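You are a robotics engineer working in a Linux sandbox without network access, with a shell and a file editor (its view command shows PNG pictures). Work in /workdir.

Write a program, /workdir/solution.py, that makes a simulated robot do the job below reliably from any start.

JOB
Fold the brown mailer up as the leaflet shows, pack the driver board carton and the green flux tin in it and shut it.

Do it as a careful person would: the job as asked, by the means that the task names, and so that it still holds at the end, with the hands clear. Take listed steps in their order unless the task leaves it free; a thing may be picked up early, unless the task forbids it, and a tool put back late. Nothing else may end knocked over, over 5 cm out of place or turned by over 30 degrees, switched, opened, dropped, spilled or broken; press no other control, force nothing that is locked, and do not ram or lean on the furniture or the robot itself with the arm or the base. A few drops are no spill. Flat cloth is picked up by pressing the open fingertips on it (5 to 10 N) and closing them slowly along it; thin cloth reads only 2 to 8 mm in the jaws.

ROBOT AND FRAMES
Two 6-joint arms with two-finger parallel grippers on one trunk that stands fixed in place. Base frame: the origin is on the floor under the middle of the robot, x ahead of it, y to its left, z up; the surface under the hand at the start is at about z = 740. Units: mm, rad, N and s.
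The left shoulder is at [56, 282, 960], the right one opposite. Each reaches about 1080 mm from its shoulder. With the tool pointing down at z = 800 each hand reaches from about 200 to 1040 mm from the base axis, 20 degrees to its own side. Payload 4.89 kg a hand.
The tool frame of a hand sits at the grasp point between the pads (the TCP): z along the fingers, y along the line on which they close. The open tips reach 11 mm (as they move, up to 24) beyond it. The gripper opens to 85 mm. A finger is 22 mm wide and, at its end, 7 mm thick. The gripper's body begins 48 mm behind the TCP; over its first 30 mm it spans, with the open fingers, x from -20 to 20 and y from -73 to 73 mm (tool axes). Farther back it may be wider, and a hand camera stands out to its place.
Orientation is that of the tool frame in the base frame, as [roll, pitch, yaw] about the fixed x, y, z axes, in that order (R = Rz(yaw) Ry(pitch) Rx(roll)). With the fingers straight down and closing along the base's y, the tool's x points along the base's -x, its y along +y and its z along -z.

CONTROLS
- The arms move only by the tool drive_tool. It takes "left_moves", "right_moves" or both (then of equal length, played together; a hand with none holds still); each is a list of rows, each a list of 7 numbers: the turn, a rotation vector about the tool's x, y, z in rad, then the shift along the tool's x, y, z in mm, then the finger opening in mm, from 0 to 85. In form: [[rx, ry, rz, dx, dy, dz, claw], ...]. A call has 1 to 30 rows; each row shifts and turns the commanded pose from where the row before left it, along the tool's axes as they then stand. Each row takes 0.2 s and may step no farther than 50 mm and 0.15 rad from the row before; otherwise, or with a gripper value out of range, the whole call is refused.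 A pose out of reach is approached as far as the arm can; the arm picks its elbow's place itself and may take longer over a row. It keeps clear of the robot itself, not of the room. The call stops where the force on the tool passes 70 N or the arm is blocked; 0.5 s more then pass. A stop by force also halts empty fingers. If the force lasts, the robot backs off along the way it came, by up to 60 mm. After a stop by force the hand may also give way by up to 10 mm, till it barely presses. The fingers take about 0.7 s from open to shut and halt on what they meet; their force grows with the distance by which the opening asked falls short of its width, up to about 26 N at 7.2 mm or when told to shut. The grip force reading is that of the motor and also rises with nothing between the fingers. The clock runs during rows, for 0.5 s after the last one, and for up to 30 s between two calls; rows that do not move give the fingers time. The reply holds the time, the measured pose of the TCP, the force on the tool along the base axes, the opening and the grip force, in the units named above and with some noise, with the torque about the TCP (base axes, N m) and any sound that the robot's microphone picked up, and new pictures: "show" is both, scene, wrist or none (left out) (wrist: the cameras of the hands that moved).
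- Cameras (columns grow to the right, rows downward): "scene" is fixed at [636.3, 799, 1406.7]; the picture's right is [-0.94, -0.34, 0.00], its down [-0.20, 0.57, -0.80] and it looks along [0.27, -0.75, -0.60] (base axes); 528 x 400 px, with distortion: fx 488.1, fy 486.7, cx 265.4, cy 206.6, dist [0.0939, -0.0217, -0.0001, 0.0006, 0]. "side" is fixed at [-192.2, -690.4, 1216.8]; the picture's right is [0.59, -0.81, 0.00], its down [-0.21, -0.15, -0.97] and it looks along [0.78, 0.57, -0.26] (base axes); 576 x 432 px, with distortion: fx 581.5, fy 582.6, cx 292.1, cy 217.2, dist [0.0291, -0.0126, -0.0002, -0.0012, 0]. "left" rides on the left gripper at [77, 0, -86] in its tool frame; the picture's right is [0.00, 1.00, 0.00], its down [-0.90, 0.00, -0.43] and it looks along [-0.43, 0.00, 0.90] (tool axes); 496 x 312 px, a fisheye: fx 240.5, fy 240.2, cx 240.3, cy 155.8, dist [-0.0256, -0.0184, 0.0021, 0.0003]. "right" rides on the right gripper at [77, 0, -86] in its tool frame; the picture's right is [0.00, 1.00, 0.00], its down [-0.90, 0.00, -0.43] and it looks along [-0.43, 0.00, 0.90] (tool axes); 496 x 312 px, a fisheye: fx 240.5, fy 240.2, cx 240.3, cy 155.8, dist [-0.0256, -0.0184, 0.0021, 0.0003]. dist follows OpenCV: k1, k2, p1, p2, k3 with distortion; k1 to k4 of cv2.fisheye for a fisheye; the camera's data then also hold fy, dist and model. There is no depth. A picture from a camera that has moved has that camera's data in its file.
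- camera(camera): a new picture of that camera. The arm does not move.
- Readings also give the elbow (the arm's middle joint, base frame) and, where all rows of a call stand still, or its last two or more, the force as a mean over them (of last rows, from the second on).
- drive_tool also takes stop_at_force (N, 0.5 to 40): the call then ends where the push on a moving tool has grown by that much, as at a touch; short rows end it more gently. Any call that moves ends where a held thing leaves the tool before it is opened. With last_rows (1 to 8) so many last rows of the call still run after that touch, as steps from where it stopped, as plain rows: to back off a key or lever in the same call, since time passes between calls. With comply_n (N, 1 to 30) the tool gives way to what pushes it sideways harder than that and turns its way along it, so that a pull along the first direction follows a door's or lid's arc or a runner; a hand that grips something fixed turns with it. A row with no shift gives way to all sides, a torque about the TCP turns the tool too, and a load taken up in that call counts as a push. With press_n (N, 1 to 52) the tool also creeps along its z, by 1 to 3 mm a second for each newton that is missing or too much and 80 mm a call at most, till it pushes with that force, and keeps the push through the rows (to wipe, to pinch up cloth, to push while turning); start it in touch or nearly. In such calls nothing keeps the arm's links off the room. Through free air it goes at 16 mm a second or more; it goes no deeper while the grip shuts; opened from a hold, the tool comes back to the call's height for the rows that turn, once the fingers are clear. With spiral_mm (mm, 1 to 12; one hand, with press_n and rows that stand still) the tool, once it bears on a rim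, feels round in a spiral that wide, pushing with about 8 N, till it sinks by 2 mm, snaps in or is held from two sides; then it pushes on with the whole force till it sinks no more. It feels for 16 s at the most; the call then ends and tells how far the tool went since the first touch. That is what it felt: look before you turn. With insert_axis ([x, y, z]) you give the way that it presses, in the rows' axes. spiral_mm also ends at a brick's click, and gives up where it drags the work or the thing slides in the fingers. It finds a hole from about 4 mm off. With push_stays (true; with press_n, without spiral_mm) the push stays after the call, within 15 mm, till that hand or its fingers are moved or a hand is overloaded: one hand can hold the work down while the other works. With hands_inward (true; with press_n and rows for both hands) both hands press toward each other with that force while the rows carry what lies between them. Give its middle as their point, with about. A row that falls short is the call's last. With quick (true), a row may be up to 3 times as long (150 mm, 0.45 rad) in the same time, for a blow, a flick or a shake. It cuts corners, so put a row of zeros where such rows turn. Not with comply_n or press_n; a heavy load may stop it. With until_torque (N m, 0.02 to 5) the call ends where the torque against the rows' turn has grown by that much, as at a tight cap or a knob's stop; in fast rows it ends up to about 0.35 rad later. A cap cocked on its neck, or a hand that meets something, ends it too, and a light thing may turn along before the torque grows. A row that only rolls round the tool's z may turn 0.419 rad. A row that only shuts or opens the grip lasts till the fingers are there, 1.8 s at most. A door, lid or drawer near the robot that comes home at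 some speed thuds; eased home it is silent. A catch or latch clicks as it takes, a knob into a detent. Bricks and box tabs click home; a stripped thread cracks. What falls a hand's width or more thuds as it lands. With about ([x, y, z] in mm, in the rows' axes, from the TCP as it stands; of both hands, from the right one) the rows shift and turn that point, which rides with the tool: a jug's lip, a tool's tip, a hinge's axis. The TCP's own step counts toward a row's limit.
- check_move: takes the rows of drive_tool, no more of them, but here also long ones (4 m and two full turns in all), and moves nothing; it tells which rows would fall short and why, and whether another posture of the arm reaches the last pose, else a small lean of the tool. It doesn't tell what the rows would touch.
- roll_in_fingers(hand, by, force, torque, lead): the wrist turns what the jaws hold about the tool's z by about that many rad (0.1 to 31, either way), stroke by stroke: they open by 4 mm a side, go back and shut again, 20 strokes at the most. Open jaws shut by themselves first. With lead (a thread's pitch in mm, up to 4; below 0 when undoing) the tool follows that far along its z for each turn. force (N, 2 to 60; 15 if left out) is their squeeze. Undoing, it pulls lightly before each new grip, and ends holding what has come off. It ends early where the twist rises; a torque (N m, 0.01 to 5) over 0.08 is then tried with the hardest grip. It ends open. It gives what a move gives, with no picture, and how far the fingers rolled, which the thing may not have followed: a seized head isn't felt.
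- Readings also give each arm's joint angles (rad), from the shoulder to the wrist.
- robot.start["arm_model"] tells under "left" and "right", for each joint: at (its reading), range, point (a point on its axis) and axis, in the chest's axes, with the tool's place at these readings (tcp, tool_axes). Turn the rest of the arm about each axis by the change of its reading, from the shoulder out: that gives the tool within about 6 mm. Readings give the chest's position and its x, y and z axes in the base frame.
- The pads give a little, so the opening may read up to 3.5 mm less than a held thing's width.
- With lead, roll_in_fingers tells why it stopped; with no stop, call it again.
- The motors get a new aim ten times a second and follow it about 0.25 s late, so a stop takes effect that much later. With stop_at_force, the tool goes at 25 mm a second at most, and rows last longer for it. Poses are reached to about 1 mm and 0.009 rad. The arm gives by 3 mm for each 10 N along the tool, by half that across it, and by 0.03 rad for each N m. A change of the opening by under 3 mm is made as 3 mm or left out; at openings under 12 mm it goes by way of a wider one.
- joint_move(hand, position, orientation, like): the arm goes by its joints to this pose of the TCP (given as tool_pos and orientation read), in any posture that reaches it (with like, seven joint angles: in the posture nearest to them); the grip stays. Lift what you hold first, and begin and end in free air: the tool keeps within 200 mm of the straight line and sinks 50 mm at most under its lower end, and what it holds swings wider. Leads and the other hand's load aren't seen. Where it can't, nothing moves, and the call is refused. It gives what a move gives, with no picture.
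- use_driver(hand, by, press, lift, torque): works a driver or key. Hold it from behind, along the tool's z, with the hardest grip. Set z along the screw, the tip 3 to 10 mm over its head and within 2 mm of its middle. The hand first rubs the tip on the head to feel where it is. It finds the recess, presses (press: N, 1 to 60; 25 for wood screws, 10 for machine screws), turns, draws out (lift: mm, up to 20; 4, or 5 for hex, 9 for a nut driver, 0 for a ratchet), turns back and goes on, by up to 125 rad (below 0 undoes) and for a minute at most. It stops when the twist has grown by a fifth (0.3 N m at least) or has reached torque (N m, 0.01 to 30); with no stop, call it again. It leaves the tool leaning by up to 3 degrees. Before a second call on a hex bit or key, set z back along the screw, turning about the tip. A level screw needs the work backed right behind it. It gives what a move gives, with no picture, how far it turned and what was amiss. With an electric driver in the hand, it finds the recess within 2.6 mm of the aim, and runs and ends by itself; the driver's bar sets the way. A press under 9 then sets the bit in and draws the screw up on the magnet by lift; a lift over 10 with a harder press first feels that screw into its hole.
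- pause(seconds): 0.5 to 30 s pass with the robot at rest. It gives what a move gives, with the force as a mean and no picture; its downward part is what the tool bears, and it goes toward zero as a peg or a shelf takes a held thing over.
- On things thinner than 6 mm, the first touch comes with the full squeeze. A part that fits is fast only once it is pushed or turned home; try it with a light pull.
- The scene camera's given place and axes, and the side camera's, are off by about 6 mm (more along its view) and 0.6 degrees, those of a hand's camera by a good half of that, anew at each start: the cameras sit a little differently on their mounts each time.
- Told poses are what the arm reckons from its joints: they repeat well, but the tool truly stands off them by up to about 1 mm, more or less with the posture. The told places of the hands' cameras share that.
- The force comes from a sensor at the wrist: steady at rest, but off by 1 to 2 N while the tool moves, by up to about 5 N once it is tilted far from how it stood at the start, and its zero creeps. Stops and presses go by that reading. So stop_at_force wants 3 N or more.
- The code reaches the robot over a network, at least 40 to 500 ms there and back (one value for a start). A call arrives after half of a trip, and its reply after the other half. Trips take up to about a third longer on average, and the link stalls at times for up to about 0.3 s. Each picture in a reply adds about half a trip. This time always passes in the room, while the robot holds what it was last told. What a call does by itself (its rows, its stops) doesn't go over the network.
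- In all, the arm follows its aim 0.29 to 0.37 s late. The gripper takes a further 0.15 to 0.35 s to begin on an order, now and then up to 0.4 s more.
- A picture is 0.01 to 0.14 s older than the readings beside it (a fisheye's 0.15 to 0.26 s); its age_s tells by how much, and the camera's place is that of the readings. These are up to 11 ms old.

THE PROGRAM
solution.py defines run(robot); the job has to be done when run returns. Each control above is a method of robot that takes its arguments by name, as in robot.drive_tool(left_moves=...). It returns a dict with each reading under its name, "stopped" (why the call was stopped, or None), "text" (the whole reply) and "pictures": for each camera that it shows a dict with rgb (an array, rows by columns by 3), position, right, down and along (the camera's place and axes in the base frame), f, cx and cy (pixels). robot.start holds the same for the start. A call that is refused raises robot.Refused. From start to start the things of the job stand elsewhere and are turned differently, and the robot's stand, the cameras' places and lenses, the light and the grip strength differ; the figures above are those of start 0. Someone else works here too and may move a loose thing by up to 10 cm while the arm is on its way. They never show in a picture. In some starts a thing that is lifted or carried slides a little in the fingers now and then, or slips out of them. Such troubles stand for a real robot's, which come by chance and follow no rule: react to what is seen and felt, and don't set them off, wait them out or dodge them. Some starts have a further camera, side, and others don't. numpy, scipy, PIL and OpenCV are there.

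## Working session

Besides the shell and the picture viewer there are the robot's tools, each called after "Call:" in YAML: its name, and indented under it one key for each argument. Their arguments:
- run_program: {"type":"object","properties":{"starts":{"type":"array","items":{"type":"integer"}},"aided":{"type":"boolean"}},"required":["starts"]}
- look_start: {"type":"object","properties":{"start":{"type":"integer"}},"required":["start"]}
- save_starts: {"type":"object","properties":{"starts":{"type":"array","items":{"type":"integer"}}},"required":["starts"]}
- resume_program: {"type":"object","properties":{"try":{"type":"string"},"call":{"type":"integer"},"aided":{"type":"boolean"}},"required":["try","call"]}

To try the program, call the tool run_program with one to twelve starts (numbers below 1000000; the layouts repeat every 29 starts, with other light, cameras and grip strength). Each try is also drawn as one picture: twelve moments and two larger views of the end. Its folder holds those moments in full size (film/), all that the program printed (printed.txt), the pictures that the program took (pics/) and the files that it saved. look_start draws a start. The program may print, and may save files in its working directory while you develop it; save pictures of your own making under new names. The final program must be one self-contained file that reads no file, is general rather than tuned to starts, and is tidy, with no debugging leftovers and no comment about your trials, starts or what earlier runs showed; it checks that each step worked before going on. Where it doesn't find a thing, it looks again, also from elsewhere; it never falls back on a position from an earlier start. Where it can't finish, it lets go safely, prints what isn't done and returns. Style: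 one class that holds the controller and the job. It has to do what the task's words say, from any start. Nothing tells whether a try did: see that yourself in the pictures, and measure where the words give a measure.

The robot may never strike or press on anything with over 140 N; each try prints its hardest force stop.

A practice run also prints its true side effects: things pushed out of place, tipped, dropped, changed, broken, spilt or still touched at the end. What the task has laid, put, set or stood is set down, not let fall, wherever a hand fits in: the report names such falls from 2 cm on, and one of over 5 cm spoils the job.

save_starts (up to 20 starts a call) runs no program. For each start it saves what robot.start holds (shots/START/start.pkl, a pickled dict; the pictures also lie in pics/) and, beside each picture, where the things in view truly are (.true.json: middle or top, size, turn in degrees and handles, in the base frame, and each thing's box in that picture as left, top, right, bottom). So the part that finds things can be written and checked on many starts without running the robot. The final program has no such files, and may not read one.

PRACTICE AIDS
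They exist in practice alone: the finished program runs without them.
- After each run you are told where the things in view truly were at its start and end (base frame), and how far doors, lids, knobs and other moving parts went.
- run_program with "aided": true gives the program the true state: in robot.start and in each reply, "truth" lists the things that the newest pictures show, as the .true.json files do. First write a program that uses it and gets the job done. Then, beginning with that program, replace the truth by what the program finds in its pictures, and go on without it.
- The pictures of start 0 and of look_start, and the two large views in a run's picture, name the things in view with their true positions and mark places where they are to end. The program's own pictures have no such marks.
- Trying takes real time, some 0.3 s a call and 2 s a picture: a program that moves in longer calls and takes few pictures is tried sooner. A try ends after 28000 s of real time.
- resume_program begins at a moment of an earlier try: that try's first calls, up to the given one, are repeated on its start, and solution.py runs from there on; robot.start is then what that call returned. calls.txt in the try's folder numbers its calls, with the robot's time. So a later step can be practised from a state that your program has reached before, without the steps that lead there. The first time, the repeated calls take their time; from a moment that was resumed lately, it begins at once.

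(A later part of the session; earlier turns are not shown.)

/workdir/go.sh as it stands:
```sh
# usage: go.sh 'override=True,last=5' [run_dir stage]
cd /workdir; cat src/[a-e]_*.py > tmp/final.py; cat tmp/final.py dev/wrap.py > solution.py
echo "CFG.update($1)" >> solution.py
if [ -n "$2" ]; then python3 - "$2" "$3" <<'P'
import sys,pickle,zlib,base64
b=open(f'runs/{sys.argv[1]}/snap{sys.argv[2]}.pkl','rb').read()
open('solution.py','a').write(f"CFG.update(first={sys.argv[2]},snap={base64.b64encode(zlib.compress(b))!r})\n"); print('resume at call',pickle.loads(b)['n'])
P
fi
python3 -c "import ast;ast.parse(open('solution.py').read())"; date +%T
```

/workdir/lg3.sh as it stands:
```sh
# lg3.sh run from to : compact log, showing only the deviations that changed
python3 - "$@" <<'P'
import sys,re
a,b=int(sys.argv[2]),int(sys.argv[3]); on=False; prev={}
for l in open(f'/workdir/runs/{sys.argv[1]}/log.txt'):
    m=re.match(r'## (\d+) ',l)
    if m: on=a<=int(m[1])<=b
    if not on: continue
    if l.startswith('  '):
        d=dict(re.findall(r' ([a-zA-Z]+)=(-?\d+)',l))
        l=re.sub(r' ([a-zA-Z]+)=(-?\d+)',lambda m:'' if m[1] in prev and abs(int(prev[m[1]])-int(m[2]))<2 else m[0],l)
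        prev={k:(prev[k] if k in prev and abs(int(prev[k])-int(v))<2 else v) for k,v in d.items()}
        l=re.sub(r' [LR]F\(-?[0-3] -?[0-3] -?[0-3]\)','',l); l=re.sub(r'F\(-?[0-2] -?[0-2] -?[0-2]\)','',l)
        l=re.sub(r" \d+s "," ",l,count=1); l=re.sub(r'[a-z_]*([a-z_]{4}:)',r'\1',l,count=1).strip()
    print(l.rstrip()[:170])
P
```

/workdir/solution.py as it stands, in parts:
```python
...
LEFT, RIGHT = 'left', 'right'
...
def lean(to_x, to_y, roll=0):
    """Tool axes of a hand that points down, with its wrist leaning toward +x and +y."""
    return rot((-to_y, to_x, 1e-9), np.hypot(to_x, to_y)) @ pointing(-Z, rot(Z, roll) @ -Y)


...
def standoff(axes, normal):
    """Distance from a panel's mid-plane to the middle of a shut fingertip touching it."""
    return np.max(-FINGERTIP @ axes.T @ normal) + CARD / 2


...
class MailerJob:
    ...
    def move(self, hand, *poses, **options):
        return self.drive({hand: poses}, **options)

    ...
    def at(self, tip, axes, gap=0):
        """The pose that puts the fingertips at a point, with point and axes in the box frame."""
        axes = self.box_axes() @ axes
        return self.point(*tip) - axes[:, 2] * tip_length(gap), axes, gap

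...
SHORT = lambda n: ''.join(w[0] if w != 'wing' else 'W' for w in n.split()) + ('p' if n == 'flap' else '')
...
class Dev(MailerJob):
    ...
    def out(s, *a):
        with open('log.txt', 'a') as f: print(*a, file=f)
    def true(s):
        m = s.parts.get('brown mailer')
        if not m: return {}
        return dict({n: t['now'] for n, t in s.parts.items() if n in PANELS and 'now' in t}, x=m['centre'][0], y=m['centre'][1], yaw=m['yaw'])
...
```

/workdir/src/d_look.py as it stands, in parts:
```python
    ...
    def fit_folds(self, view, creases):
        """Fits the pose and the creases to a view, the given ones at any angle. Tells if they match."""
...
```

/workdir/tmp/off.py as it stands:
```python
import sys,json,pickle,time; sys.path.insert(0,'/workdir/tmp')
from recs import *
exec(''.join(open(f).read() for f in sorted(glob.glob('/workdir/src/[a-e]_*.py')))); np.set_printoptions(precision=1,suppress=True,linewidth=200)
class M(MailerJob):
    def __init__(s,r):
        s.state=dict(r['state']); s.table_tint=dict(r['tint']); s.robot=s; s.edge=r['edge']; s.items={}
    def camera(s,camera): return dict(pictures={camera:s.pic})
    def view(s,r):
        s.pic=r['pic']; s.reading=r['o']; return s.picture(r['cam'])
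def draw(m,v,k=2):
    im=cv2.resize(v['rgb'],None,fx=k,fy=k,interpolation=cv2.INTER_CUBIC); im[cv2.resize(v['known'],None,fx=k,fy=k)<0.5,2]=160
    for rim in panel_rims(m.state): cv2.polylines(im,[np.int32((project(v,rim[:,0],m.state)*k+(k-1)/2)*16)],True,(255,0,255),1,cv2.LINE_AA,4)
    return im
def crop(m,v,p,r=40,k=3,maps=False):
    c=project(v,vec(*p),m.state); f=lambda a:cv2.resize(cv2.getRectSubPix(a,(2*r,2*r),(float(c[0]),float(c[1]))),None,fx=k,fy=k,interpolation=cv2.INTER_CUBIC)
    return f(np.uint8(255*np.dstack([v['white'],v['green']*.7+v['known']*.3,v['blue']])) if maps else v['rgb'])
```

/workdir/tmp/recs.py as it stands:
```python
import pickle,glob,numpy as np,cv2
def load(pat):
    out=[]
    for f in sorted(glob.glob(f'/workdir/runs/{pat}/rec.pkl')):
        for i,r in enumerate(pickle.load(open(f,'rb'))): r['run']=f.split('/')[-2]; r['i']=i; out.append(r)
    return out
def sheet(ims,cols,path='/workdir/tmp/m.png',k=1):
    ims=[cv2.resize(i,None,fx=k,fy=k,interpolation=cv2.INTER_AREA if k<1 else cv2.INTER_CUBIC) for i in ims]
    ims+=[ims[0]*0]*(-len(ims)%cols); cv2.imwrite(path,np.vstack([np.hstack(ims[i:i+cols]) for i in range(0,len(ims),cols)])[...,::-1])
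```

```bash
cd /workdir && for n in 1 2 4 5 6 7 8 10 11 12; do echo "== $n: $(grep -E '^# FAILED|^## [0-9]' runs/045_start$n/log.txt | awk '/^## /{s=$2} /FAILED/{print s": "substr($0,18,60)}' | tr '\n' ';')"; done; ./lg3.sh 045_start5 6 7 | head -60
```

```text
== 1: 15: the green flux tin is not in the fingers');
== 2: 
== 4: 
== 5: 7: the tabs of the right wall did not click home');7: the tabs of the right wall did not click home');7: the tabs of the right wall did not click home');7: the tabs of the right wall did not click home');
== 6: 7: the tabs of the right wall did not click home');7: the tabs of the right wall did not click home');7: the tabs of the right wall did not click home');7: the tabs of the right wall did not click home');
== 7: 16: the lid has sprung back to 83 degrees');
== 8: 16: the lid has sprung back to 83 degrees');
== 10: 
== 11: 16: the lid has sprung back to 84 degrees');
== 12: 7: the tabs of the right wall did not click home');7: the tabs of the right wall did not click home');7: the tabs of the right wall did not click home');7: the tabs of the right wall did not click home');
## 6 fold_ears_right call 78 192s
79 pin:352 L(-30 -1 12)g0 box(-2 1 1)-0.3 lfe=-13 rfe=-13
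80 pin:353 L(-29 -1 6)g0F(-0 -4 22) box(-2 1 1)-0.3
81 ears:983 LF(1 -6 31) R(98 -103 17)g0 box(-2 1 1)-0.3
82 ears:984 LF(1 -4 31) R(60 -29 17)g0F(2 3 1) box(-2 2 1)-0.3 fw=79 rfe=153
83 ears:985 LF(0 -4 31) R(170 -60 70)g0 box(-2 2 1)-0.3 rfe=84
84 ears:983 LF(1 -3 31) R(98 104 17)g0 box(-2 2 1)-0.3
85 ears:984 LF(0 -3 31) R(61 31 17)g0 box(-2 2 1)-0.3 rbe=148
86 ears:985 LF(-0 -3 30) R(170 61 71)g0 box(-2 2 1)-0.3 rbe=82
87 ears:986 LF(0 -3 31) R(190 -69 181)g0 box(-2 2 1)-0.3
88 look:556 LF(0 -3 31) R(104 -7 252)g85 box(-2 2 1)-0.3
# look True 0.95 {'rfe': 84, 'rbe': 84} E=26 box(-1 -0 1)-0.3 lfe=-13
90 ears:988 LF(-0 -2 30) R(190 -69 181)g0 box(-1 -0 1)-0.3
## 7 fold_side_wall_right call 90 229s
91 alls:998 LF(1 -2 31) R(74 -78 43)g0 box(-1 -0 1)-0.3
92 alls:999 LF(-0 -2 30) R(75 -76 43)g0 box(-1 -0 1)-0.3
93 alls:1000 LF(-1 -2 30) R(160 -95 111)g0 box(-1 -0 1)-0.3
94 alls:998 LF(0 -2 30) R(74 77 42)g0 box(-1 -0 1)-0.3
95 alls:999 LF(-0 -2 30) R(74 75 42)g0 box(-1 -0 1)-0.3 bw=85
96 alls:1000 LF(-1 -2 30) R(160 94 110)g0 box(-1 -0 1)-0.3
97 wall:1031 LF(-0 -3 31) R(239 -49 -28)g0 box(-1 -0 1)-0.3
98 wall:1033 LF(-0 0 30) R(105 -39 108)g0 box(-2 2 1)0.7 rfe=88 row=84 rwt=6 riw=5
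99 wall:1034 LF(-0 0 30) R(55 -9 10)g0 box(-2 2 1)0.7 rfe=90 rbe=90 row=90 rwt=69 riw=91
100 wall:1037 L(-30 -1 6)g0F(1 -3 44) box(-2 2 1)0.7 row=88
101 wall:1038 LF(1 -3 44) R(73 -9 16)g0F(-9 0 -1) box(-2 2 1)0.7 row=90 riw=112
102 wall:1039 LF(6 -3 45) R(75 -10 16)g0F(-20 1 -2) box(-0 2 1)0.7 rwt=67
103 wall:1040 LF(7 -2 44) R(76 -9 14)g0F(-19 -2 7) box(1 2 1)0.7
104 wall:1041 LF(7 -2 45) R(48 -7 18)g0 box(1 2 1)0.7 row=87 rwt=53 riw=93
105 wall:1042 LF(6 -2 45) R(81 -7 63)g0 box(1 2 1)0.7 riw=65
106 wall:1043 LF(5 -1 43) R(79 -5 24)g0F(1 -1 22) box(-0 2 1)0.7 row=31 rwt=43 riw=82
107 wall:1044 LF(6 -1 44) R(80 -6 55)g0 box(-0 2 1)0.7 riw=66
108 wall:1045 LF(4 -1 44) R(190 -70 180)g0 box(-0 2 1)0.7
# FAILED Failed('the tabs of the right wall did not click home')
109 draw:323 LF(4 -2 44) R(219 -81 256)g0 box(-0 2 1)0.7
110 draw:325 LF(4 -2 45) R(189 -69 180)g0 box(-0 2 1)0.7
111 draw:323 L(-71 -7 58)g0 box(-2 1 1)0.7
112 draw:325 L(-190 -69 180)g0 box(-2 1 1)0.7 rwt=30
113 look:556 L(1 -30 335)g85 box(-2 1 1)0.7
# look True 0.81 {'bw': 82, 'fw': 81, 'l': 2, 'fp': -3, 'lfe': -21, 'lbe': -13, 'lW': -1, 'rfe': 84, 'rbe': 85, 'rW': -3} E=26 box(-2 1 1)0.2 fp=1 lfe=-13 rwt=30
115 empt:1142 L(-190 -70 181)g0 box(-2 1 1)0.2 fp=1
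116 pin:352 L(-30 1 13)g0 box(-2 1 1)0.2
117 pin:353 L(-30 1 6)g0F(0 -5 22) box(-2 1 1)0.2
118 alls:998 LF(2 -6 31) R(73 -77 43)g0 box(-2 1 1)0.2
119 alls:999 LF(1 -6 31) R(73 -75 42)g0 box(-2 2 1)0.2
120 alls:1000 LF(1 -5 31) R(159 -94 110)g0 box(-2 2 1)0.2
121 alls:998 LF(1 -5 31) R(73 78 41)g0 box(-2 2 1)0.2
122 alls:999 LF(0 -6 31) R(73 76 42)g0 box(-2 1 1)-0.8
123 alls:1000 LF(-1 -6 31) R(159 95 110)g0 box(-2 1 1)-0.8
124 wall:1031 LF(1 -5 31) R(238 -50 -29)g0 box(-2 1 1)-0.8
125 wall:1033 LF(1 -4 30) R(104 -37 68)g0 box(-2 1 1)-0.8 row=69
126 wall:1034 LF(0 -4 30) R(54 -8 10)g0 box(-2 2 1)-0.8 row=51
127 wall:1037 L(-31 2 6)g0F(1 -7 45) box(-2 2 1)-0.8
128 wall:1038 LF(1 -6 44) R(75 -8 16)g0 box(-2 2 1)-0.8
129 wall:1039 LF(1 -6 45) R(108 -8 22)g0 box(-2 2 1)-0.8 fw=74 rfe=58 row=28
130 wall:1040 LF(2 -5 45) R(144 -8 12)g0F(-17 1 -0) box(-2 2 1)-0.8 fw=72 rfe=66 row=10 rwt=10 riw=37
131 wall:1041 LF(3 -5 44) R(47 -8 23)g0 box(-2 2 1)-0.8 row=24 rwt=25
132 wall:1042 LF(2 -5 45) R(80 -5 64)g0 box(-2 2 1)-0.8
133 wall:1043 LF(2 -4 44) R(80 -2 15)g0F(-0 7 10) box(-2 2 1)-0.8 fw=75
134 wall:1044 LF(1 -4 44) R(80 -5 53)g0 box(-2 2 1)-0.8
135 wall:1045 LF(1 -4 44) R(190 -70 180)g0 box(-2 2 1)-0.8
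```

```bash
cd /workdir && ./lg3.sh 045_start1 7 7 | head -40
```

```text
## 7 fold_side_wall_right call 84 210s
85 alls:998 LF(0 -2 30) R(76 -78 44)g0 box(0 -1 1)0.7 fw=78
86 alls:999 LF(-0 -2 29) R(75 -76 44)g0 box(0 -1 1)0.7 fw=84
87 alls:1000 LF(-1 -1 29) R(161 -94 112)g0 box(0 -1 1)0.7
88 alls:998 LF(1 -2 29) R(75 77 44)g0 box(0 -1 1)0.7
89 alls:999 LF(-0 -2 30) R(74 75 43)g0 box(0 -1 1)0.7 bw=85
90 alls:1000 LF(-1 -2 29) R(160 95 111)g0 box(0 -1 1)0.7
91 wall:1031 LF(0 -2 29) R(240 -45 -28)g0 box(0 -1 1)0.7
92 wall:1033 LF(-0 -2 29) R(106 -38 109)g0 box(0 -1 1)0.7 rfe=88 row=84 rwt=6 riw=5
93 wall:1034 LF(0 -1 29) R(56 -9 12)g0 box(0 -1 1)0.7 rfe=90 rbe=90 row=90 rwt=79 riw=79
94 wall:1037 L(-30 -2 6)g0F(0 -2 43) box(0 -1 1)0.7 row=88
95 wall:1038 LF(1 -3 47) R(75 -8 17)g0F(-7 1 -2) box(0 -1 1)0.7 row=90 rwt=70 riw=110
96 wall:1039 LF(4 -3 47) R(76 -9 18)g0F(-18 2 -5) box(1 -1 1)-0.3
97 wall:1040 LF(6 -2 46) R(77 -8 16)g0F(-20 1 10) box(1 -1 1)-0.3 rwt=72 riw=108
98 wall:1041 LF(5 -2 47) R(48 -8 18)g0 box(1 -1 1)-0.3
99 wall:1042 LF(3 -5 47) R(80 -6 64)g0 box(1 -1 1)-0.3
100 wall:1043 LF(3 -3 45) R(78 -6 61)g0F(-1 -4 28) box(1 0 1)-0.3 bw=88 rwt=94 riw=87 click, click
101 wall:1044 LF(2 -4 46) R(80 -6 91)g0 box(1 0 1)-0.3 rwt=92
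102 wall:1045 LF(2 -4 46) R(190 -69 180)g0 box(1 0 1)-0.3
103 draw:323 L(-71 -7 57)g0 box(-1 0 1)-0.3
104 draw:325 L(-190 -71 180)g0 box(-1 0 1)-0.3
105 look:556 L(0 -31 335)g85 box(-1 0 1)-0.3
# look True 0.82 {} E=25 box(-1 2 1)-0.0
```

```bash
cd /workdir && for n in 1 2 4 7 8 10 11 5 6 12; do echo "== $n"; awk '/^## 7 /{on=1} on&&/FAILED|^## 8/{exit} on' runs/045_start$n/log.txt | grep -E ':(999|1034|1039|1040|1043) ' | sed -E 's/ +[0-9]+ [0-9]+s [a-z_]+//; s/ (lfe|lbe|fp|l|lW|rW)=-?[0-9]+//g; s/L[^ ]*F\([^)]*\) //; s/g0F/F/' | cut -c1-110; done
```

```text
== 1
:999 R(75 -76 44)F(-0 1 -1) box(0 -1 1)0.7 fw=84  
:999 R(74 75 43)F(-1 -2 -0) box(0 -1 1)0.7 fw=84 bw=85  
:1034 R(56 -9 12)F(-1 0 1) box(0 -1 1)0.7 fw=83 rfe=90 rbe=90 row=90 rwt=79 riw=79  
:1039 R(76 -9 18)F(-18 2 -5) box(1 -1 1)-0.3 fw=83 rfe=90 rbe=90 row=90 rwt=70 riw=110  
:1040 R(77 -8 16)F(-20 1 10) box(1 -1 1)-0.3 fw=83 rfe=90 rbe=90 row=90 rwt=72 riw=108  
:1043 R(78 -6 61)F(-1 -4 28) box(1 0 1)-0.3 bw=88 rfe=90 rbe=90 row=90 rwt=94 riw=87 click, click 
== 2
:999 R(75 -75 43)F(0 6 -1) box(0 0 1)0.3 fw=84  
:999 R(75 76 42)F(1 4 -1) box(0 0 1)0.3 fw=84 bw=85  
:1034 R(55 -8 11)F(-2 -2 1) box(-1 1 1)1.3 rfe=90 rbe=90 row=90 rwt=90 riw=68  
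:1039 R(75 -9 18)F(-21 1 -1) box(-0 1 1)1.3 fw=84 rfe=90 rbe=90 row=90 rwt=70 riw=110  
:1040 R(76 -8 14)F(-22 0 8) box(-0 1 1)1.3 fw=84 rfe=90 rbe=90 row=90 rwt=78 riw=103  
:1043 R(78 -5 61)F(1 -4 27) box(-0 2 1)1.3 fw=88 bw=88 rfe=90 rbe=90 row=90 rwt=94 riw=87 click, click 
== 4
:999 R(75 -75 43)F(-1 1 3) box(2 -1 1)0.2   
:999 R(75 76 42)F(-0 1 3) box(2 -1 1)0.2 bw=86  
:1034 R(55 -8 11)F(-2 -1 1) box(2 -0 1)1.2 rfe=90 rbe=90 row=90 rwt=90 riw=66  
:1039 R(79 -8 18)F(-20 3 -4) box(3 -0 1)1.2 bw=84 rfe=90 rbe=90 row=90 rwt=71 riw=109  
:1040 R(79 -8 15)F(-20 0 8) box(4 0 1)1.2 bw=84 rfe=90 rbe=90 row=90 rwt=77 riw=103  
:1043 R(79 -6 59)F(1 -6 28) box(4 0 1)1.2 fw=87 bw=87 rfe=90 rbe=90 row=90 rwt=94 riw=86 click, click 
== 7
:999 R(75 -76 43)F(-1 1 -2) box(-2 1 1)0.4   
:999 R(75 75 43)F(-1 1 -1) box(-2 1 1)-0.6 bw=85  
:1034 R(55 -9 11)F(-1 -1 1) box(-2 1 1)-0.6 rfe=90 rbe=90 row=90 rwt=78 riw=80  
:1039 R(74 -9 17)F(-19 1 -5) box(-1 2 1)-0.6 rfe=90 rbe=90 row=90 rwt=70 riw=110  
:1040 R(75 -9 14)F(-20 -0 8) box(0 2 1)-0.6 rfe=90 rbe=90 row=90 rwt=72 riw=109  
:1043 R(79 -5 60)F(1 -5 28) box(-1 2 1)-0.6 fw=87 bw=87 rfe=90 rbe=90 row=90 rwt=89 riw=92 click, click 
== 8
:999 R(74 -76 43)F(-0 -1 2) box(-1 0 1)0.0  
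:999 R(74 76 43)F(-0 -2 2) box(-1 0 1)0.0 bw=85  
:1034 R(55 -9 11)F(-1 -1 0) box(-1 1 1)1.0 rfe=90 rbe=90 row=90 rwt=78 riw=80  
:1039 R(76 -9 17)F(-21 0 -4) box(1 1 1)1.0 rfe=90 rbe=90 row=90 rwt=70 riw=110  
:1040 R(77 -8 16)F(-19 -2 9) box(1 1 1)1.0 rfe=90 rbe=90 row=90 rwt=72 riw=108  
:1043 R(78 -6 61)F(-0 -6 27) box(1 2 1)1.0 fw=84 bw=88 rfe=90 rbe=90 row=90 rwt=89 riw=92 click, click 
== 10
:999 R(74 -75 42)F(-1 -0 -4) box(0 1 1)0.2 fw=85  
:999 R(75 76 42)F(-1 -4 0) box(0 -0 1)0.2 fw=85 bw=85  
:1034 R(55 -8 10)F(-3 -0 2) box(-1 2 1)1.2 fw=85 rfe=90 rbe=90 row=90 rwt=89 riw=69  
:1039 R(76 -8 17)F(-22 2 -2) box(0 2 1)0.2 fw=85 rfe=90 rbe=90 row=90 rwt=71 riw=109  
:1040 R(76 -8 14)F(-20 3 9) box(1 2 1)1.2 fw=85 rfe=90 rbe=90 row=90 rwt=78 riw=102  
:1043 R(78 -5 61)F(1 -6 28) box(1 2 1)1.2 fw=88 bw=87 rfe=90 rbe=90 row=90 rwt=94 riw=87 click, click 
== 11
:999 R(74 -75 43)F(0 0 3) box(-2 2 1)-0.0   
:999 R(75 76 42)F(-1 -0 2) box(-2 1 1)-0.0 bw=85  
:1034 R(55 -7 10)F(-2 0 -0) box(-2 3 1)1.0 rfe=90 rbe=90 row=90 rwt=84 riw=76  
:1039 R(75 -9 17)F(-20 4 -4) box(-1 3 1)1.0 rfe=90 rbe=90 row=90 rwt=70 riw=110  
:1040 R(76 -9 14)F(-20 1 9) box(0 3 1)1.0 rfe=90 rbe=90 row=90 rwt=76 riw=104  
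:1043 R(78 -6 61)F(1 -5 28) box(-1 3 1)1.0 fw=88 bw=88 rfe=90 rbe=90 row=90 rwt=90 riw=90 click, click 
== 5
:999 R(75 -76 43)F(1 1 -0) box(-1 -0 1)-0.3  
:999 R(74 75 42)F(2 1 1) box(-1 -0 1)-0.3 bw=85  
:1034 R(55 -9 10)F(-2 -1 0) box(-2 2 1)0.7 rfe=90 rbe=90 row=90 rwt=69 riw=91  
:1039 R(75 -10 16)F(-20 1 -2) box(-0 2 1)0.7 rfe=90 rbe=90 row=90 rwt=67 riw=113  
:1040 R(76 -9 14)F(-19 -2 7) box(1 2 1)0.7 rfe=90 rbe=90 row=90 rwt=68 riw=112  
:1043 R(79 -5 24)F(1 -1 22) box(-0 2 1)0.7 row=31 rwt=43 riw=82  
== 6
:999 R(74 -75 42)F(2 3 -2) box(-1 1 1)0.4 fw=83  
:999 R(75 76 42)F(2 1 -1) box(-1 0 1)0.4 fw=83 bw=85  
:1034 R(56 -8 10)F(-1 -0 1) box(-1 2 1)1.4 rfe=90 rbe=90 row=90 rwt=74 riw=84  
:1039 R(76 -9 16)F(-20 2 -5) box(0 2 1)0.4 rfe=90 rbe=90 row=90 rwt=69 riw=111  
:1040 R(77 -8 14)F(-21 1 8) box(1 2 1)0.4 rfe=90 rbe=90 row=90 rwt=70 riw=110  
:1043 R(79 -6 24)F(1 -2 23) box(1 2 1)0.4 row=33 rwt=46 riw=79  
== 12
:999 R(75 -76 42)F(2 3 1) box(2 -0 1)0.2 fw=83  
:999 R(74 75 42)F(1 3 2) box(2 -0 1)0.2 fw=83 bw=84  
:1034 R(56 -9 10)F(-1 1 0) box(1 1 1)1.2 rfe=90 rbe=90 row=90 rwt=71 riw=86  
:1039 R(78 -10 17)F(-21 1 -2) box(2 1 1)0.2 rfe=90 rbe=90 row=90 rwt=69 riw=111  
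:1040 R(78 -9 14)F(-19 1 9) box(3 1 1)0.2 rfe=90 rbe=90 row=90 rwt=70 riw=110  
:1043 R(79 -5 25)F(1 -2 24) box(3 1 1)0.2 row=33 rwt=45 riw=79  
```

```bash
cd /workdir && cat > tmp/i5.py <<'E'
from recs import *
for n in (1,2,4,7,8,10,11,5,6,12):
    R=load(f'045_start{n}'); o=[]
    for r in R:
        if 'inspect' in r['by'] and r['tag'] in('fold_front_wall','pull_to_edge','fold_ears_right'): o.append((r['true']['front wall'],r['true']['back wall']))
    print(n,o)
E
(cd tmp; python3 i5.py); ./go.sh 'exp=1,tol=99' 045_start5 7; cat >> solution.py <<'E'
def exp(s):
    s.i=7
    def show(t):
        T=s.true(); s.out('##',t,{SHORT(k):T[k] for k in('front wall','back wall','right front ear','right back ear')})
    hand,k=RIGHT,1
    def see(t):
        s.robot.camera(camera='left'); show(t)
    for end in (-1,1):
        def outside(x, off, z=42):
            axes = lean(k * 48, end * 22)
            return s.at((k * x, end * (56.5 + standoff(axes, end * Y) + off), z), axes)
        s.move(hand, outside(160, 25, 110), outside(74, 20), outside(74, 8)); show('start')
        for d in (-3,-5,-8,-11,-14):
            s.move(hand, outside(74,d), step=3, hold=3); show(f'in {d}')
            s.move(hand, outside(74,6), step=3, hold=1); show(f'out')
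        s.move(hand, outside(74, 20), outside(160, 25, 110)); show('end')
E
```

```text
1 [(83.4, 83.7), (83.5, 81.3), (77.7, 80.2)]
2 [(84.2, 83.6), (84.3, 81.4), (79.5, 79.6)]
4 [(84.7, 83.9), (84.8, 82.0), (80.4, 79.7)]
7 [(83.7, 83.4), (83.8, 80.7), (78.7, 79.3)]
8 [(83.2, 83.7), (83.3, 81.9), (78.2, 79.7)]
10 [(85.0, 84.0), (85.1, 81.8), (78.6, 80.4)]
11 [(84.2, 83.2), (84.3, 81.1), (79.7, 80.4)]
5 [(83.0, 83.2), (83.1, 80.9), (77.9, 79.8)]
6 [(83.2, 83.6), (83.2, 81.5), (83.2, 80.1), (78.1, 80.4)]
12 [(82.9, 82.6), (83.0, 79.4), (78.4, 79.4)]
resume at call 90
17:37:31
```

Call:
resume_program:
  try: "045_start5"
  call: 90
  aided: true

```text
start 5: the program ran to its end; ended at 282 s after 24 calls; force stops 0; side effects: mailer is still touched; picture: runs/046_start5/film.png
truly, at the start (base frame, mm): brown mailer middle [707.0, 183.0, 741.0], turned -65.0 degrees; driver board carton middle [731.0, -139.0, 748.0], turned 86.0 degrees; brown mailer inside top [710.0, 184.0, 743.0], turned -65.0 degrees; green flux tin middle [947.0, -32.0, 748.0], turned 142.0 degrees; brown mailer left front ear middle [582.0, 252.0, 741.0], turned to -0.0 degrees (shut 90.0, open 0.0); brown mailer left inner wall middle [629.0, 352.0, 741.0], turned to 0.0 degrees (shut 90.0, open 0.0); brown mailer left wall top middle [642.0, 323.0, 741.0], turned to 0.0 degrees (shut 90.0, open 0.0); brown mailer left outer wall middle [656.0, 294.0, 741.0], turned to -0.0 degrees (shut 90.0, open 0.0); duster middle [699.0, -276.0, 757.0], its own corners [[765.0, -186.0, 741.0], [799.0, -281.0, 746.0], [630.0, -288.0, 749.0], [645.0, -199.0, 741.0]], 25% lying open; brown mailer front wall middle [629.0, 147.0, 741.0], turned to 0.0 degrees (shut 90.0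, open 0.0); brown mailer left back ear middle [735.0, 322.0, 741.0], turned to 0.0 degrees (shut 90.0, open 0.0); brown mailer right front ear middle [678.0, 43.0, 741.0], turned to -0.0 degrees (shut 90.0, open 0.0); brown mailer back wall middle [784.0, 218.0, 741.0], turned to -0.0 degrees (shut 90.0, open 0.0); brown mailer left lid wing middle [818.0, 347.0, 741.0], turned to 0.0 degrees (shut 90.0, open 0.0); brown mailer right inner wall middle [784.0, 13.0, 741.0], turned to 0.0 degrees (shut 90.0, open 0.0); brown mailer right wall top middle [771.0, 42.0, 741.0], turned to 0.0 degrees (shut 90.0, open 0.0)
truly, at the end (base frame, mm): brown mailer middle [606.0, 186.0, 741.0], turned -93.0 degrees; driver board carton middle [731.0, -139.0, 748.0], turned 86.0 degrees; brown mailer inside top [610.0, 186.0, 743.0], turned -93.0 degrees; green flux tin middle [947.0, -32.0, 748.0], turned 142.0 degrees; brown mailer front wall middle [546.0, 190.0, 770.0], turned to 83.2 degrees (shut 90.0, open 0.0); brown mailer back wall middle [665.0, 183.0, 771.0], turned to 84.8 degrees (shut 90.0, open 0.0); brown mailer left outer wall middle [613.0, 309.0, 741.0], turned to 0.1 degrees (shut 90.0, open 0.0); brown mailer right lid wing middle [667.0, 80.0, 855.0], turned to 0.0 degrees (shut 90.0, open 0.0); brown mailer left front ear middle [547.0, 304.0, 768.0], turned to -13.2 degrees (shut 90.0, open 0.0); brown mailer left back ear middle [676.0, 297.0, 769.0], turned to -11.4 degrees (shut 90.0, open 0.0); brown mailer left wall top middle [614.0, 341.0, 742.0], turned to 0.2 degrees (shut 90.0, open 0.0); brown mailer lid middle [672.0, 183.0, 854.0], turned to 0.5 degrees (shut 90.0, open 0.0); brown mailer left lid wing middle [678.0, 286.0, 855.0], turned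 to 0.0 degrees (shut 90.0, open 0.0); brown mailer right front ear middle [566.0, 96.0, 772.0], turned to 84.1 degrees (shut 90.0, open 0.0); brown mailer left inner wall middle [616.0, 373.0, 742.0], turned to -0.0 degrees (shut 90.0, open 0.0); brown mailer right back ear middle [635.0, 91.0, 771.0], turned to 81.4 degrees (shut 90.0, open 0.0)
truly, parts that move: brown mailer left front ear turns from 90 (shut) to 0 (open) degrees: -0 at the start, -33.7 to -0 on the way, -13.2 at the end; brown mailer left inner wall turns from 90 (shut) to 0 (open) degrees: 0 at the start, 0 to 0 on the way, -0 at the end; brown mailer left wall top turns from 90 (shut) to 0 (open) degrees: 0 at the start, 0 to 0.3 on the way, 0.2 at the end; brown mailer left outer wall turns from 90 (shut) to 0 (open) degrees: -0 at the start, -0 to 0.3 on the way, 0.1 at the end; brown mailer front wall turns from 90 (shut) to 0 (open) degrees: 0 at the start, -2.3 to 148.4 on the way, 83.2 at the end; brown mailer left back ear turns from 90 (shut) to 0 (open) degrees: 0 at the start, -30.2 to 0.1 on the way, -11.4 at the end; brown mailer right front ear turns from 90 (shut) to 0 (open) degrees: -0 at the start, -33.7 to 152.7 on the way, 84.1 at the end; brown mailer back wall turns from 90 (shut) to 0 (open) degrees: -0 at the start, -0.8 to 149.5 on the way, 84.8 at the end
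```

```bash
cd /workdir; sed -E 's/ +[0-9]+ [0-9]+s [a-z_]+:[0-9]+//; s/L[^ ]*F\([^)]*\) //' runs/046_start5/log.txt | paste - - | cut -c1-150; grep -n "on_wall(15[45]" src/e_job.py; grep -h "on_wall(15[45]" runs/036_start3/*.py runs/035_start3/*.py 2>/dev/null; ls runs/036_start3
```

```text
 R(74 -78 43)g0F(1 1 1) box(-1 -0 1)-0.3   	## start {'fw': 78.0, 'bw': 79.8, 'rfe': 84.2, 'rbe': 81.5}
 R(74 -67 43)g0F(1 0 -1) box(-1 -0 1)-0.3   	## in -3 {'fw': 92.4, 'bw': 79.8, 'rfe': 84.2, 'rbe': 81.5}
 R(74 -75 43)g0F(1 2 0) box(-1 -0 1)-0.3   	## out {'fw': 83.2, 'bw': 79.8, 'rfe': 84.2, 'rbe': 81.5}
 R(74 -65 43)g0F(1 -3 0) box(-1 -0 1)-0.3   	## in -5 {'fw': 92.5, 'bw': 79.8, 'rfe': 84.2, 'rbe': 81.5}
 R(75 -75 43)g0F(1 2 -0) box(-1 1 1)-0.3   	## out {'fw': 83.3, 'bw': 79.8, 'rfe': 84.2, 'rbe': 81.5}
 R(75 -63 43)g0F(3 -4 -0) box(-1 2 1)0.7   	## in -8 {'fw': 92.5, 'bw': 79.8, 'rfe': 84.2, 'rbe': 81.5}
 R(75 -76 43)g0F(1 1 -0) box(-1 2 1)0.7   	## out {'fw': 83.2, 'bw': 79.8, 'rfe': 84.2, 'rbe': 81.5}
 R(75 -61 44)g0F(3 -4 -0) box(-2 3 1)1.7   	## in -11 {'fw': 92.5, 'bw': 79.8, 'rfe': 84.2, 'rbe': 81.5}
 R(75 -76 43)g0F(1 2 0) box(-2 3 1)1.7   	## out {'fw': 83.2, 'bw': 79.8, 'rfe': 84.2, 'rbe': 81.5}
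 R(75 -57 44)g0F(0 -5 1) box(-2 5 1)2.7   	## in -14 {'fw': 92.5, 'bw': 79.7, 'rfe': 84.2, 'rbe': 81.5}
 R(75 -75 43)g0F(1 2 -1) box(-2 5 1)2.7   	## out {'fw': 83.2, 'bw': 79.7, 'rfe': 84.2, 'rbe': 81.5}
 R(161 -95 111)g0F(1 2 -0) box(-2 5 1)2.7   	## end {'fw': 83.2, 'bw': 79.7, 'rfe': 84.2, 'rbe': 81.5}
 R(75 77 43)g0F(1 2 1) box(-2 5 1)2.7   	## start {'fw': 83.2, 'bw': 90.7, 'rfe': 84.2, 'rbe': 81.5}
 R(76 68 44)g0F(4 7 1) box(-2 1 1)0.7   	## in -3 {'fw': 83.2, 'bw': 92.5, 'rfe': 84.1, 'rbe': 81.5}
 R(75 75 43)g0F(1 1 1) box(-2 1 1)0.7   	## out {'fw': 83.2, 'bw': 84.8, 'rfe': 84.1, 'rbe': 81.5}
 R(76 66 43)g0F(3 7 0) box(-1 -0 1)-0.3   	## in -5 {'fw': 83.2, 'bw': 92.5, 'rfe': 84.1, 'rbe': 81.5}
 R(75 75 43)g0F(1 1 0) box(-1 -0 1)-0.3   	## out {'fw': 83.2, 'bw': 84.8, 'rfe': 84.1, 'rbe': 81.5}
 R(76 63 43)g0F(2 7 0) box(-1 -2 1)-1.3   	## in -8 {'fw': 83.2, 'bw': 92.5, 'rfe': 84.1, 'rbe': 81.5}
 R(75 75 43)g0F(1 1 1) box(-1 -2 1)-1.3   	## out {'fw': 83.2, 'bw': 84.8, 'rfe': 84.1, 'rbe': 81.5}
 R(75 61 44)g0F(2 8 1) box(-1 -3 1)-2.3   	## in -11 {'fw': 83.2, 'bw': 92.5, 'rfe': 84.1, 'rbe': 81.5}
 R(74 75 43)g0F(1 1 1) box(-1 -3 1)-2.3   	## out {'fw': 83.2, 'bw': 84.8, 'rfe': 84.1, 'rbe': 81.5}
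 R(76 57 44)g0F(3 8 1) box(-0 -4 1)-3.3   	## in -14 {'fw': 83.2, 'bw': 92.5, 'rfe': 84.1, 'rbe': 81.5}
 R(75 75 42)g0F(1 1 1) box(-0 -4 1)-3.3   	## out {'fw': 83.2, 'bw': 84.8, 'rfe': 84.1, 'rbe': 81.4}
 R(160 94 111)g0F(1 1 0) box(-0 -4 1)-3.3   	## end {'fw': 83.2, 'bw': 84.8, 'rfe': 84.1, 'rbe': 81.4}
## end 282s {'lfe': -13, 'liw': 0, 'lwt': 0, 'low': 0, 'fw': 83, 'lbe': -11, 'rfe': 84, 'bw': 85, 'lW': 0, 'riw': 1, 'rwt': -1, 'row': 0, 'rbe': 81, '
273:        self.move(LEFT, on_wall(155, off=-11), step=4, hold=12)
294:        self.move(RIGHT, on_wall(154, -11), step=4, hold=12)
        self.move(LEFT, on_wall(154, off=-11), step=4, hold=18)
        self.move(RIGHT, on_wall(154, -11), step=4, hold=18)
        self.move(LEFT, on_wall(154), on_wall(154, off=-10), step=5, hold=18)
        self.move(RIGHT, on_wall(154), on_wall(154, -10), step=5, hold=18)
calls.txt
film
film.png
log.txt
pics
printed.txt
rec.pkl
snap0.pkl
snap1.pkl
snap2.pkl
snap3.pkl
snap4.pkl
snap5.pkl
snap6.pkl
snap7.pkl
solution.py
```

```bash
cd /workdir && for n in 1 2 4 7 8 10 11; do echo "$n $(awk '/^## 16 /{on=1} on' runs/045_start$n/log.txt | grep -E '^# look' | head -1 | cut -c1-140)"; done; ./lg3.sh 045_start7 16 16 | cut -c1-140 | head -24; ./lg3.sh 045_start1 15 15 | cut -c1-150 | head -42
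```

```text
1 # look True 0.96 {'l': 90, 'fp': 90} E=100 box(-1 0 1)-0.5 
2 # look True 0.85 {'l': 87, 'fp': 90} E=100 box(-0 1 1)0.1 
4 # look True 0.99 {'l': 90, 'fp': 90} E=100 box(1 -1 1)-0.5 lwt=89
7 # look True 0.83 {'l': 83, 'fp': 89} E=101 box(1 0 1)-0.0 l=91 rwt=86 riw=93
8 # look True 0.88 {'l': 83, 'fp': 90} E=101 box(-1 0 1)-0.4 l=91 rwt=86 riw=93
10 # look True 0.89 {'l': 84, 'fp': 90} E=101 box(-1 2 1)-0.5 l=91
11 # look True 0.88 {'l': 84, 'fp': 90} E=102 box(-1 1 1)-0.6 l=91 rwt=87 riw=92
## 16 shut_lid call 233 549s
234 _lid:1109 R(99 -1 62)g0 box(1 1 1)0.4 fp=55 rwt=86 riw=93
235 _lid:1111 R(99 -1 57)g0F(0 -4 20) box(1 1 1)0.4
236 _lid:1114 L(-1 55 196)g30 RF(1 -3 24) box(1 1 1)0.4
237 _lid:1115 L(-1 41 160)g36F(1 -2 3) RF(1 -2 24) box(1 2 1)0.4 l=4 fp=104
239 _lid:1116 L(-1 -25 75)g48F(-1 -4 3) RF(2 -1 25) box(1 2 1)0.4 l=66 fp=108
240 _lid:1117 L(-0 -48 53)g50 RF(2 -1 25) box(1 2 1)0.4 l=91 fp=89
241 _lid:1119 L(-0 -66 112)g50 RF(2 -1 25) box(1 2 1)0.4
242 draw:323 R(125 -1 122)g0 box(1 2 1)0.4
243 draw:325 R(190 -70 181)g0 box(1 2 1)0.4
244 _lid:1121 L(-191 -71 179)g0 box(1 2 1)0.4
245 look:556 L(-213 -15 93)g85F(-0 -0 -3) box(1 2 1)0.4
# look True 0.83 {'l': 83, 'fp': 89} E=101 box(1 0 1)-0.0 l=91 rwt=86 riw=93
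# FAILED Failed('the lid has sprung back to 83 degrees')
247 draw:323 L(-271 -20 133)g85F(0 -1 -3) box(1 0 1)-0.0 l=91
248 draw:325 L(-190 -71 179)g0 box(1 0 1)-0.0
249 draw:323 R(219 -85 256)g0 box(1 0 1)-0.0
250 draw:325 R(189 -70 181)g0 box(1 0 1)-0.0
251 look:556 L(-0 -32 335)g85 box(1 0 1)-0.0
# look True 0.88 {'bw': 89, 'fw': 88, 'l': 82, 'fp': 88, 'lfe': 89, 'lbe': 89, 'lW': 98, 'rfe': 89, 'rbe': 89, 'rW': 98} E=100 box(2 2 1)0.2
253 empt:1142 L(-190 -72 180)g0 box(2 2 1)0.2
254 _lid:1109 R(99 0 62)g0 box(2 2 1)0.2
255 _lid:1111 R(98 0 58)g0F(1 -6 21) box(2 2 1)0.2
256 _lid:1114 L(-1 -50 69)g66 RF(2 -4 24) box(2 2 1)0.2
## 15 pack_tin call 182 459s
183 look:556 L(0 -32 334)g85 box(0 1 1)-0.0 fp=55
# look True 0.93 {} E=98 box(-1 2 1)-0.1 fp=55
185 ents:788 L(-191 -71 181)g0 box(-1 2 1)-0.1
# item carton (array([677.2, 221.8]), np.int64(0)) ('true', [679.0, 223.0, 751.0], 0.0, 0, 'inbox', array([-39.2,  -2.2,  11. ]))
# item ux tin None ('true', [921.0, 0.0, 748.0], 95.0, 0, 'inbox', array([184.1, 239.6,   8. ]))
186 look:556 R(232 156 273)g85 box(-1 2 1)-0.1
# item ux tin (array([918.,  -1.]), 0) ('true', [921.0, 0.0, 748.0], 95.0, 0, 'inbox', array([184.1, 239.6,   8. ]))
# grip right 210 22.0
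188 look:556 R(225 157 273)g85 box(-1 2 1)-0.1
# item ux tin (array([919.,   0.]), 0) ('true', [921.0, 0.0, 748.0], 95.0, 0, 'inbox', array([184.1, 239.6,   8. ]))
# grip right 210 22.0
190 pick:712 R(187 234 125)g85 box(-1 2 1)-0.1
# item ux tin (array([919.,   0.]), 0) ('true', [921.0, 0.0, 748.0], 95.0, 0, 'inbox', array([184.1, 239.6,   8. ]))
192 pick:718 R(187 234 41)g85 box(-1 2 1)-0.1
193 pick:719 R(186 234 15)g85 box(-1 2 1)-0.1
194 pick:721 R(185 237 6)g51 box(-1 2 1)-0.1
195 pick:724 R(185 237 81)g51 box(-1 2 1)-0.1
197 pack:815 R(35 -8 81)g0 box(-1 2 1)-0.1
197 pack:815 R(35 -8 81)g0 box(-1 2 1)-0.1
# FAILED Failed('the green flux tin is not in the fingers')
198 draw:323 L(-220 -83 257)g0 box(-1 2 1)-0.1
199 draw:325 L(-190 -71 181)g0 box(-1 2 1)-0.1
200 draw:323 R(22 -31 160)g0 box(-1 2 1)-0.1
201 draw:325 R(190 -70 181)g0 box(-1 2 1)-0.1
202 look:556 L(0 -33 335)g85 box(-1 2 1)-0.1
# look True 0.93 {'bw': 89, 'fw': 87, 'l': -2, 'fp': 40, 'lfe': 89, 'lbe': 89, 'lW': 94, 'rfe': 89, 'rbe': 89, 'rW': 98} E=98 box(-1 1 1)-0.1 fp=55
204 empt:1142 L(-191 -71 181)g0 box(-1 1 1)-0.1
205 look:556 L(-0 -33 336)g85 box(-1 1 1)-0.1
# look True 0.89 {} E=98 box(-2 2 1)-0.1 fp=55
207 ents:788 L(-191 -71 181)g0 box(-2 2 1)-0.1
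# item carton (array([677.4, 221.1]), np.int64(0)) ('true', [679.0, 223.0, 751.0], 0.0, 0, 'inbox', array([-39.9,  -2.3,  11. ]))
# item ux tin None ('true', [908.0, 7.0, 748.0], 53.0, 0, 'inbox', array([176.4, 226.4,   8. ]))
208 look:556 R(223 156 275)g85 box(-2 2 1)-0.1
# item ux tin (array([907.,   7.]), 0) ('true', [908.0, 7.0, 748.0], 53.0, 0, 'inbox', array([176.4, 226.4,   8. ]))
# grip right 210 22.0
210 look:556 R(215 154 272)g85 box(-2 2 1)-0.1
# item ux tin (array([906.,   7.]), 0) ('true', [908.0, 7.0, 748.0], 53.0, 0, 'inbox', array([176.4, 226.4,   8. ]))
# grip right 210 22.0
212 pick:712 R(179 221 126)g85 box(-2 2 1)-0.1
# item ux tin (array([906.,   7.]), 0) ('true', [908.0, 7.0, 748.0], 53.0, 0, 'inbox', array([176.4, 226.4,   8. ]))
214 pick:718 R(179 221 42)g85 box(-2 2 1)-0.1
```

```bash
cd /workdir/tmp && cat > i6.py <<'E'
from off import *
ims=[]
for n in (1,7,8,10):
    r=[r for r in load(f'045_start{n}') if r['tag']=='shut_lid'][0]
    m=M(r); v=m.view(r); m.fit_folds(v,['lid','flap']); print(n,[round(m.state[k],1) for k in('lid','flap','back wall','front wall')],[r['true'][k] for k in('lid','flap','back wall','front wall')],[round(r['state'][k],1) for k in('back wall','front wall')])
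    a=cv2.resize(v['rgb'],None,fx=3,fy=3,interpolation=cv2.INTER_CUBIC)[150:600,490:940]
    v['rgb']=np.uint8(np.dstack([v['card']*230,v['card']*160+v['table']*80,v['table']*80]))
    ims+=[a,draw(m,v,3)[150:600,490:940]]
sheet(ims,4,k=.85)
E
python3 i6.py
```

```text
1 [np.float64(90.0), np.float64(90.0), np.float64(90.3), np.float64(89.0)] [90.2, 89.4, 91.3, 89.1] [np.float64(89.6), np.float64(86.9)]
7 [np.float64(82.6), np.float64(89.0), np.float64(90.9), np.float64(89.7)] [90.6, 88.9, 91.3, 89.1] [np.float64(88.8), np.float64(87.4)]
8 [np.float64(83.2), np.float64(90.0), np.float64(90.8), np.float64(89.9)] [91.1, 88.5, 91.3, 89.1] [np.float64(89.1), np.float64(87.6)]
10 [np.float64(84.3), np.float64(89.8), np.float64(91.3), np.float64(90.2)] [90.6, 89.0, 91.2, 89.1] [np.float64(89.2), np.float64(87.8)]
```

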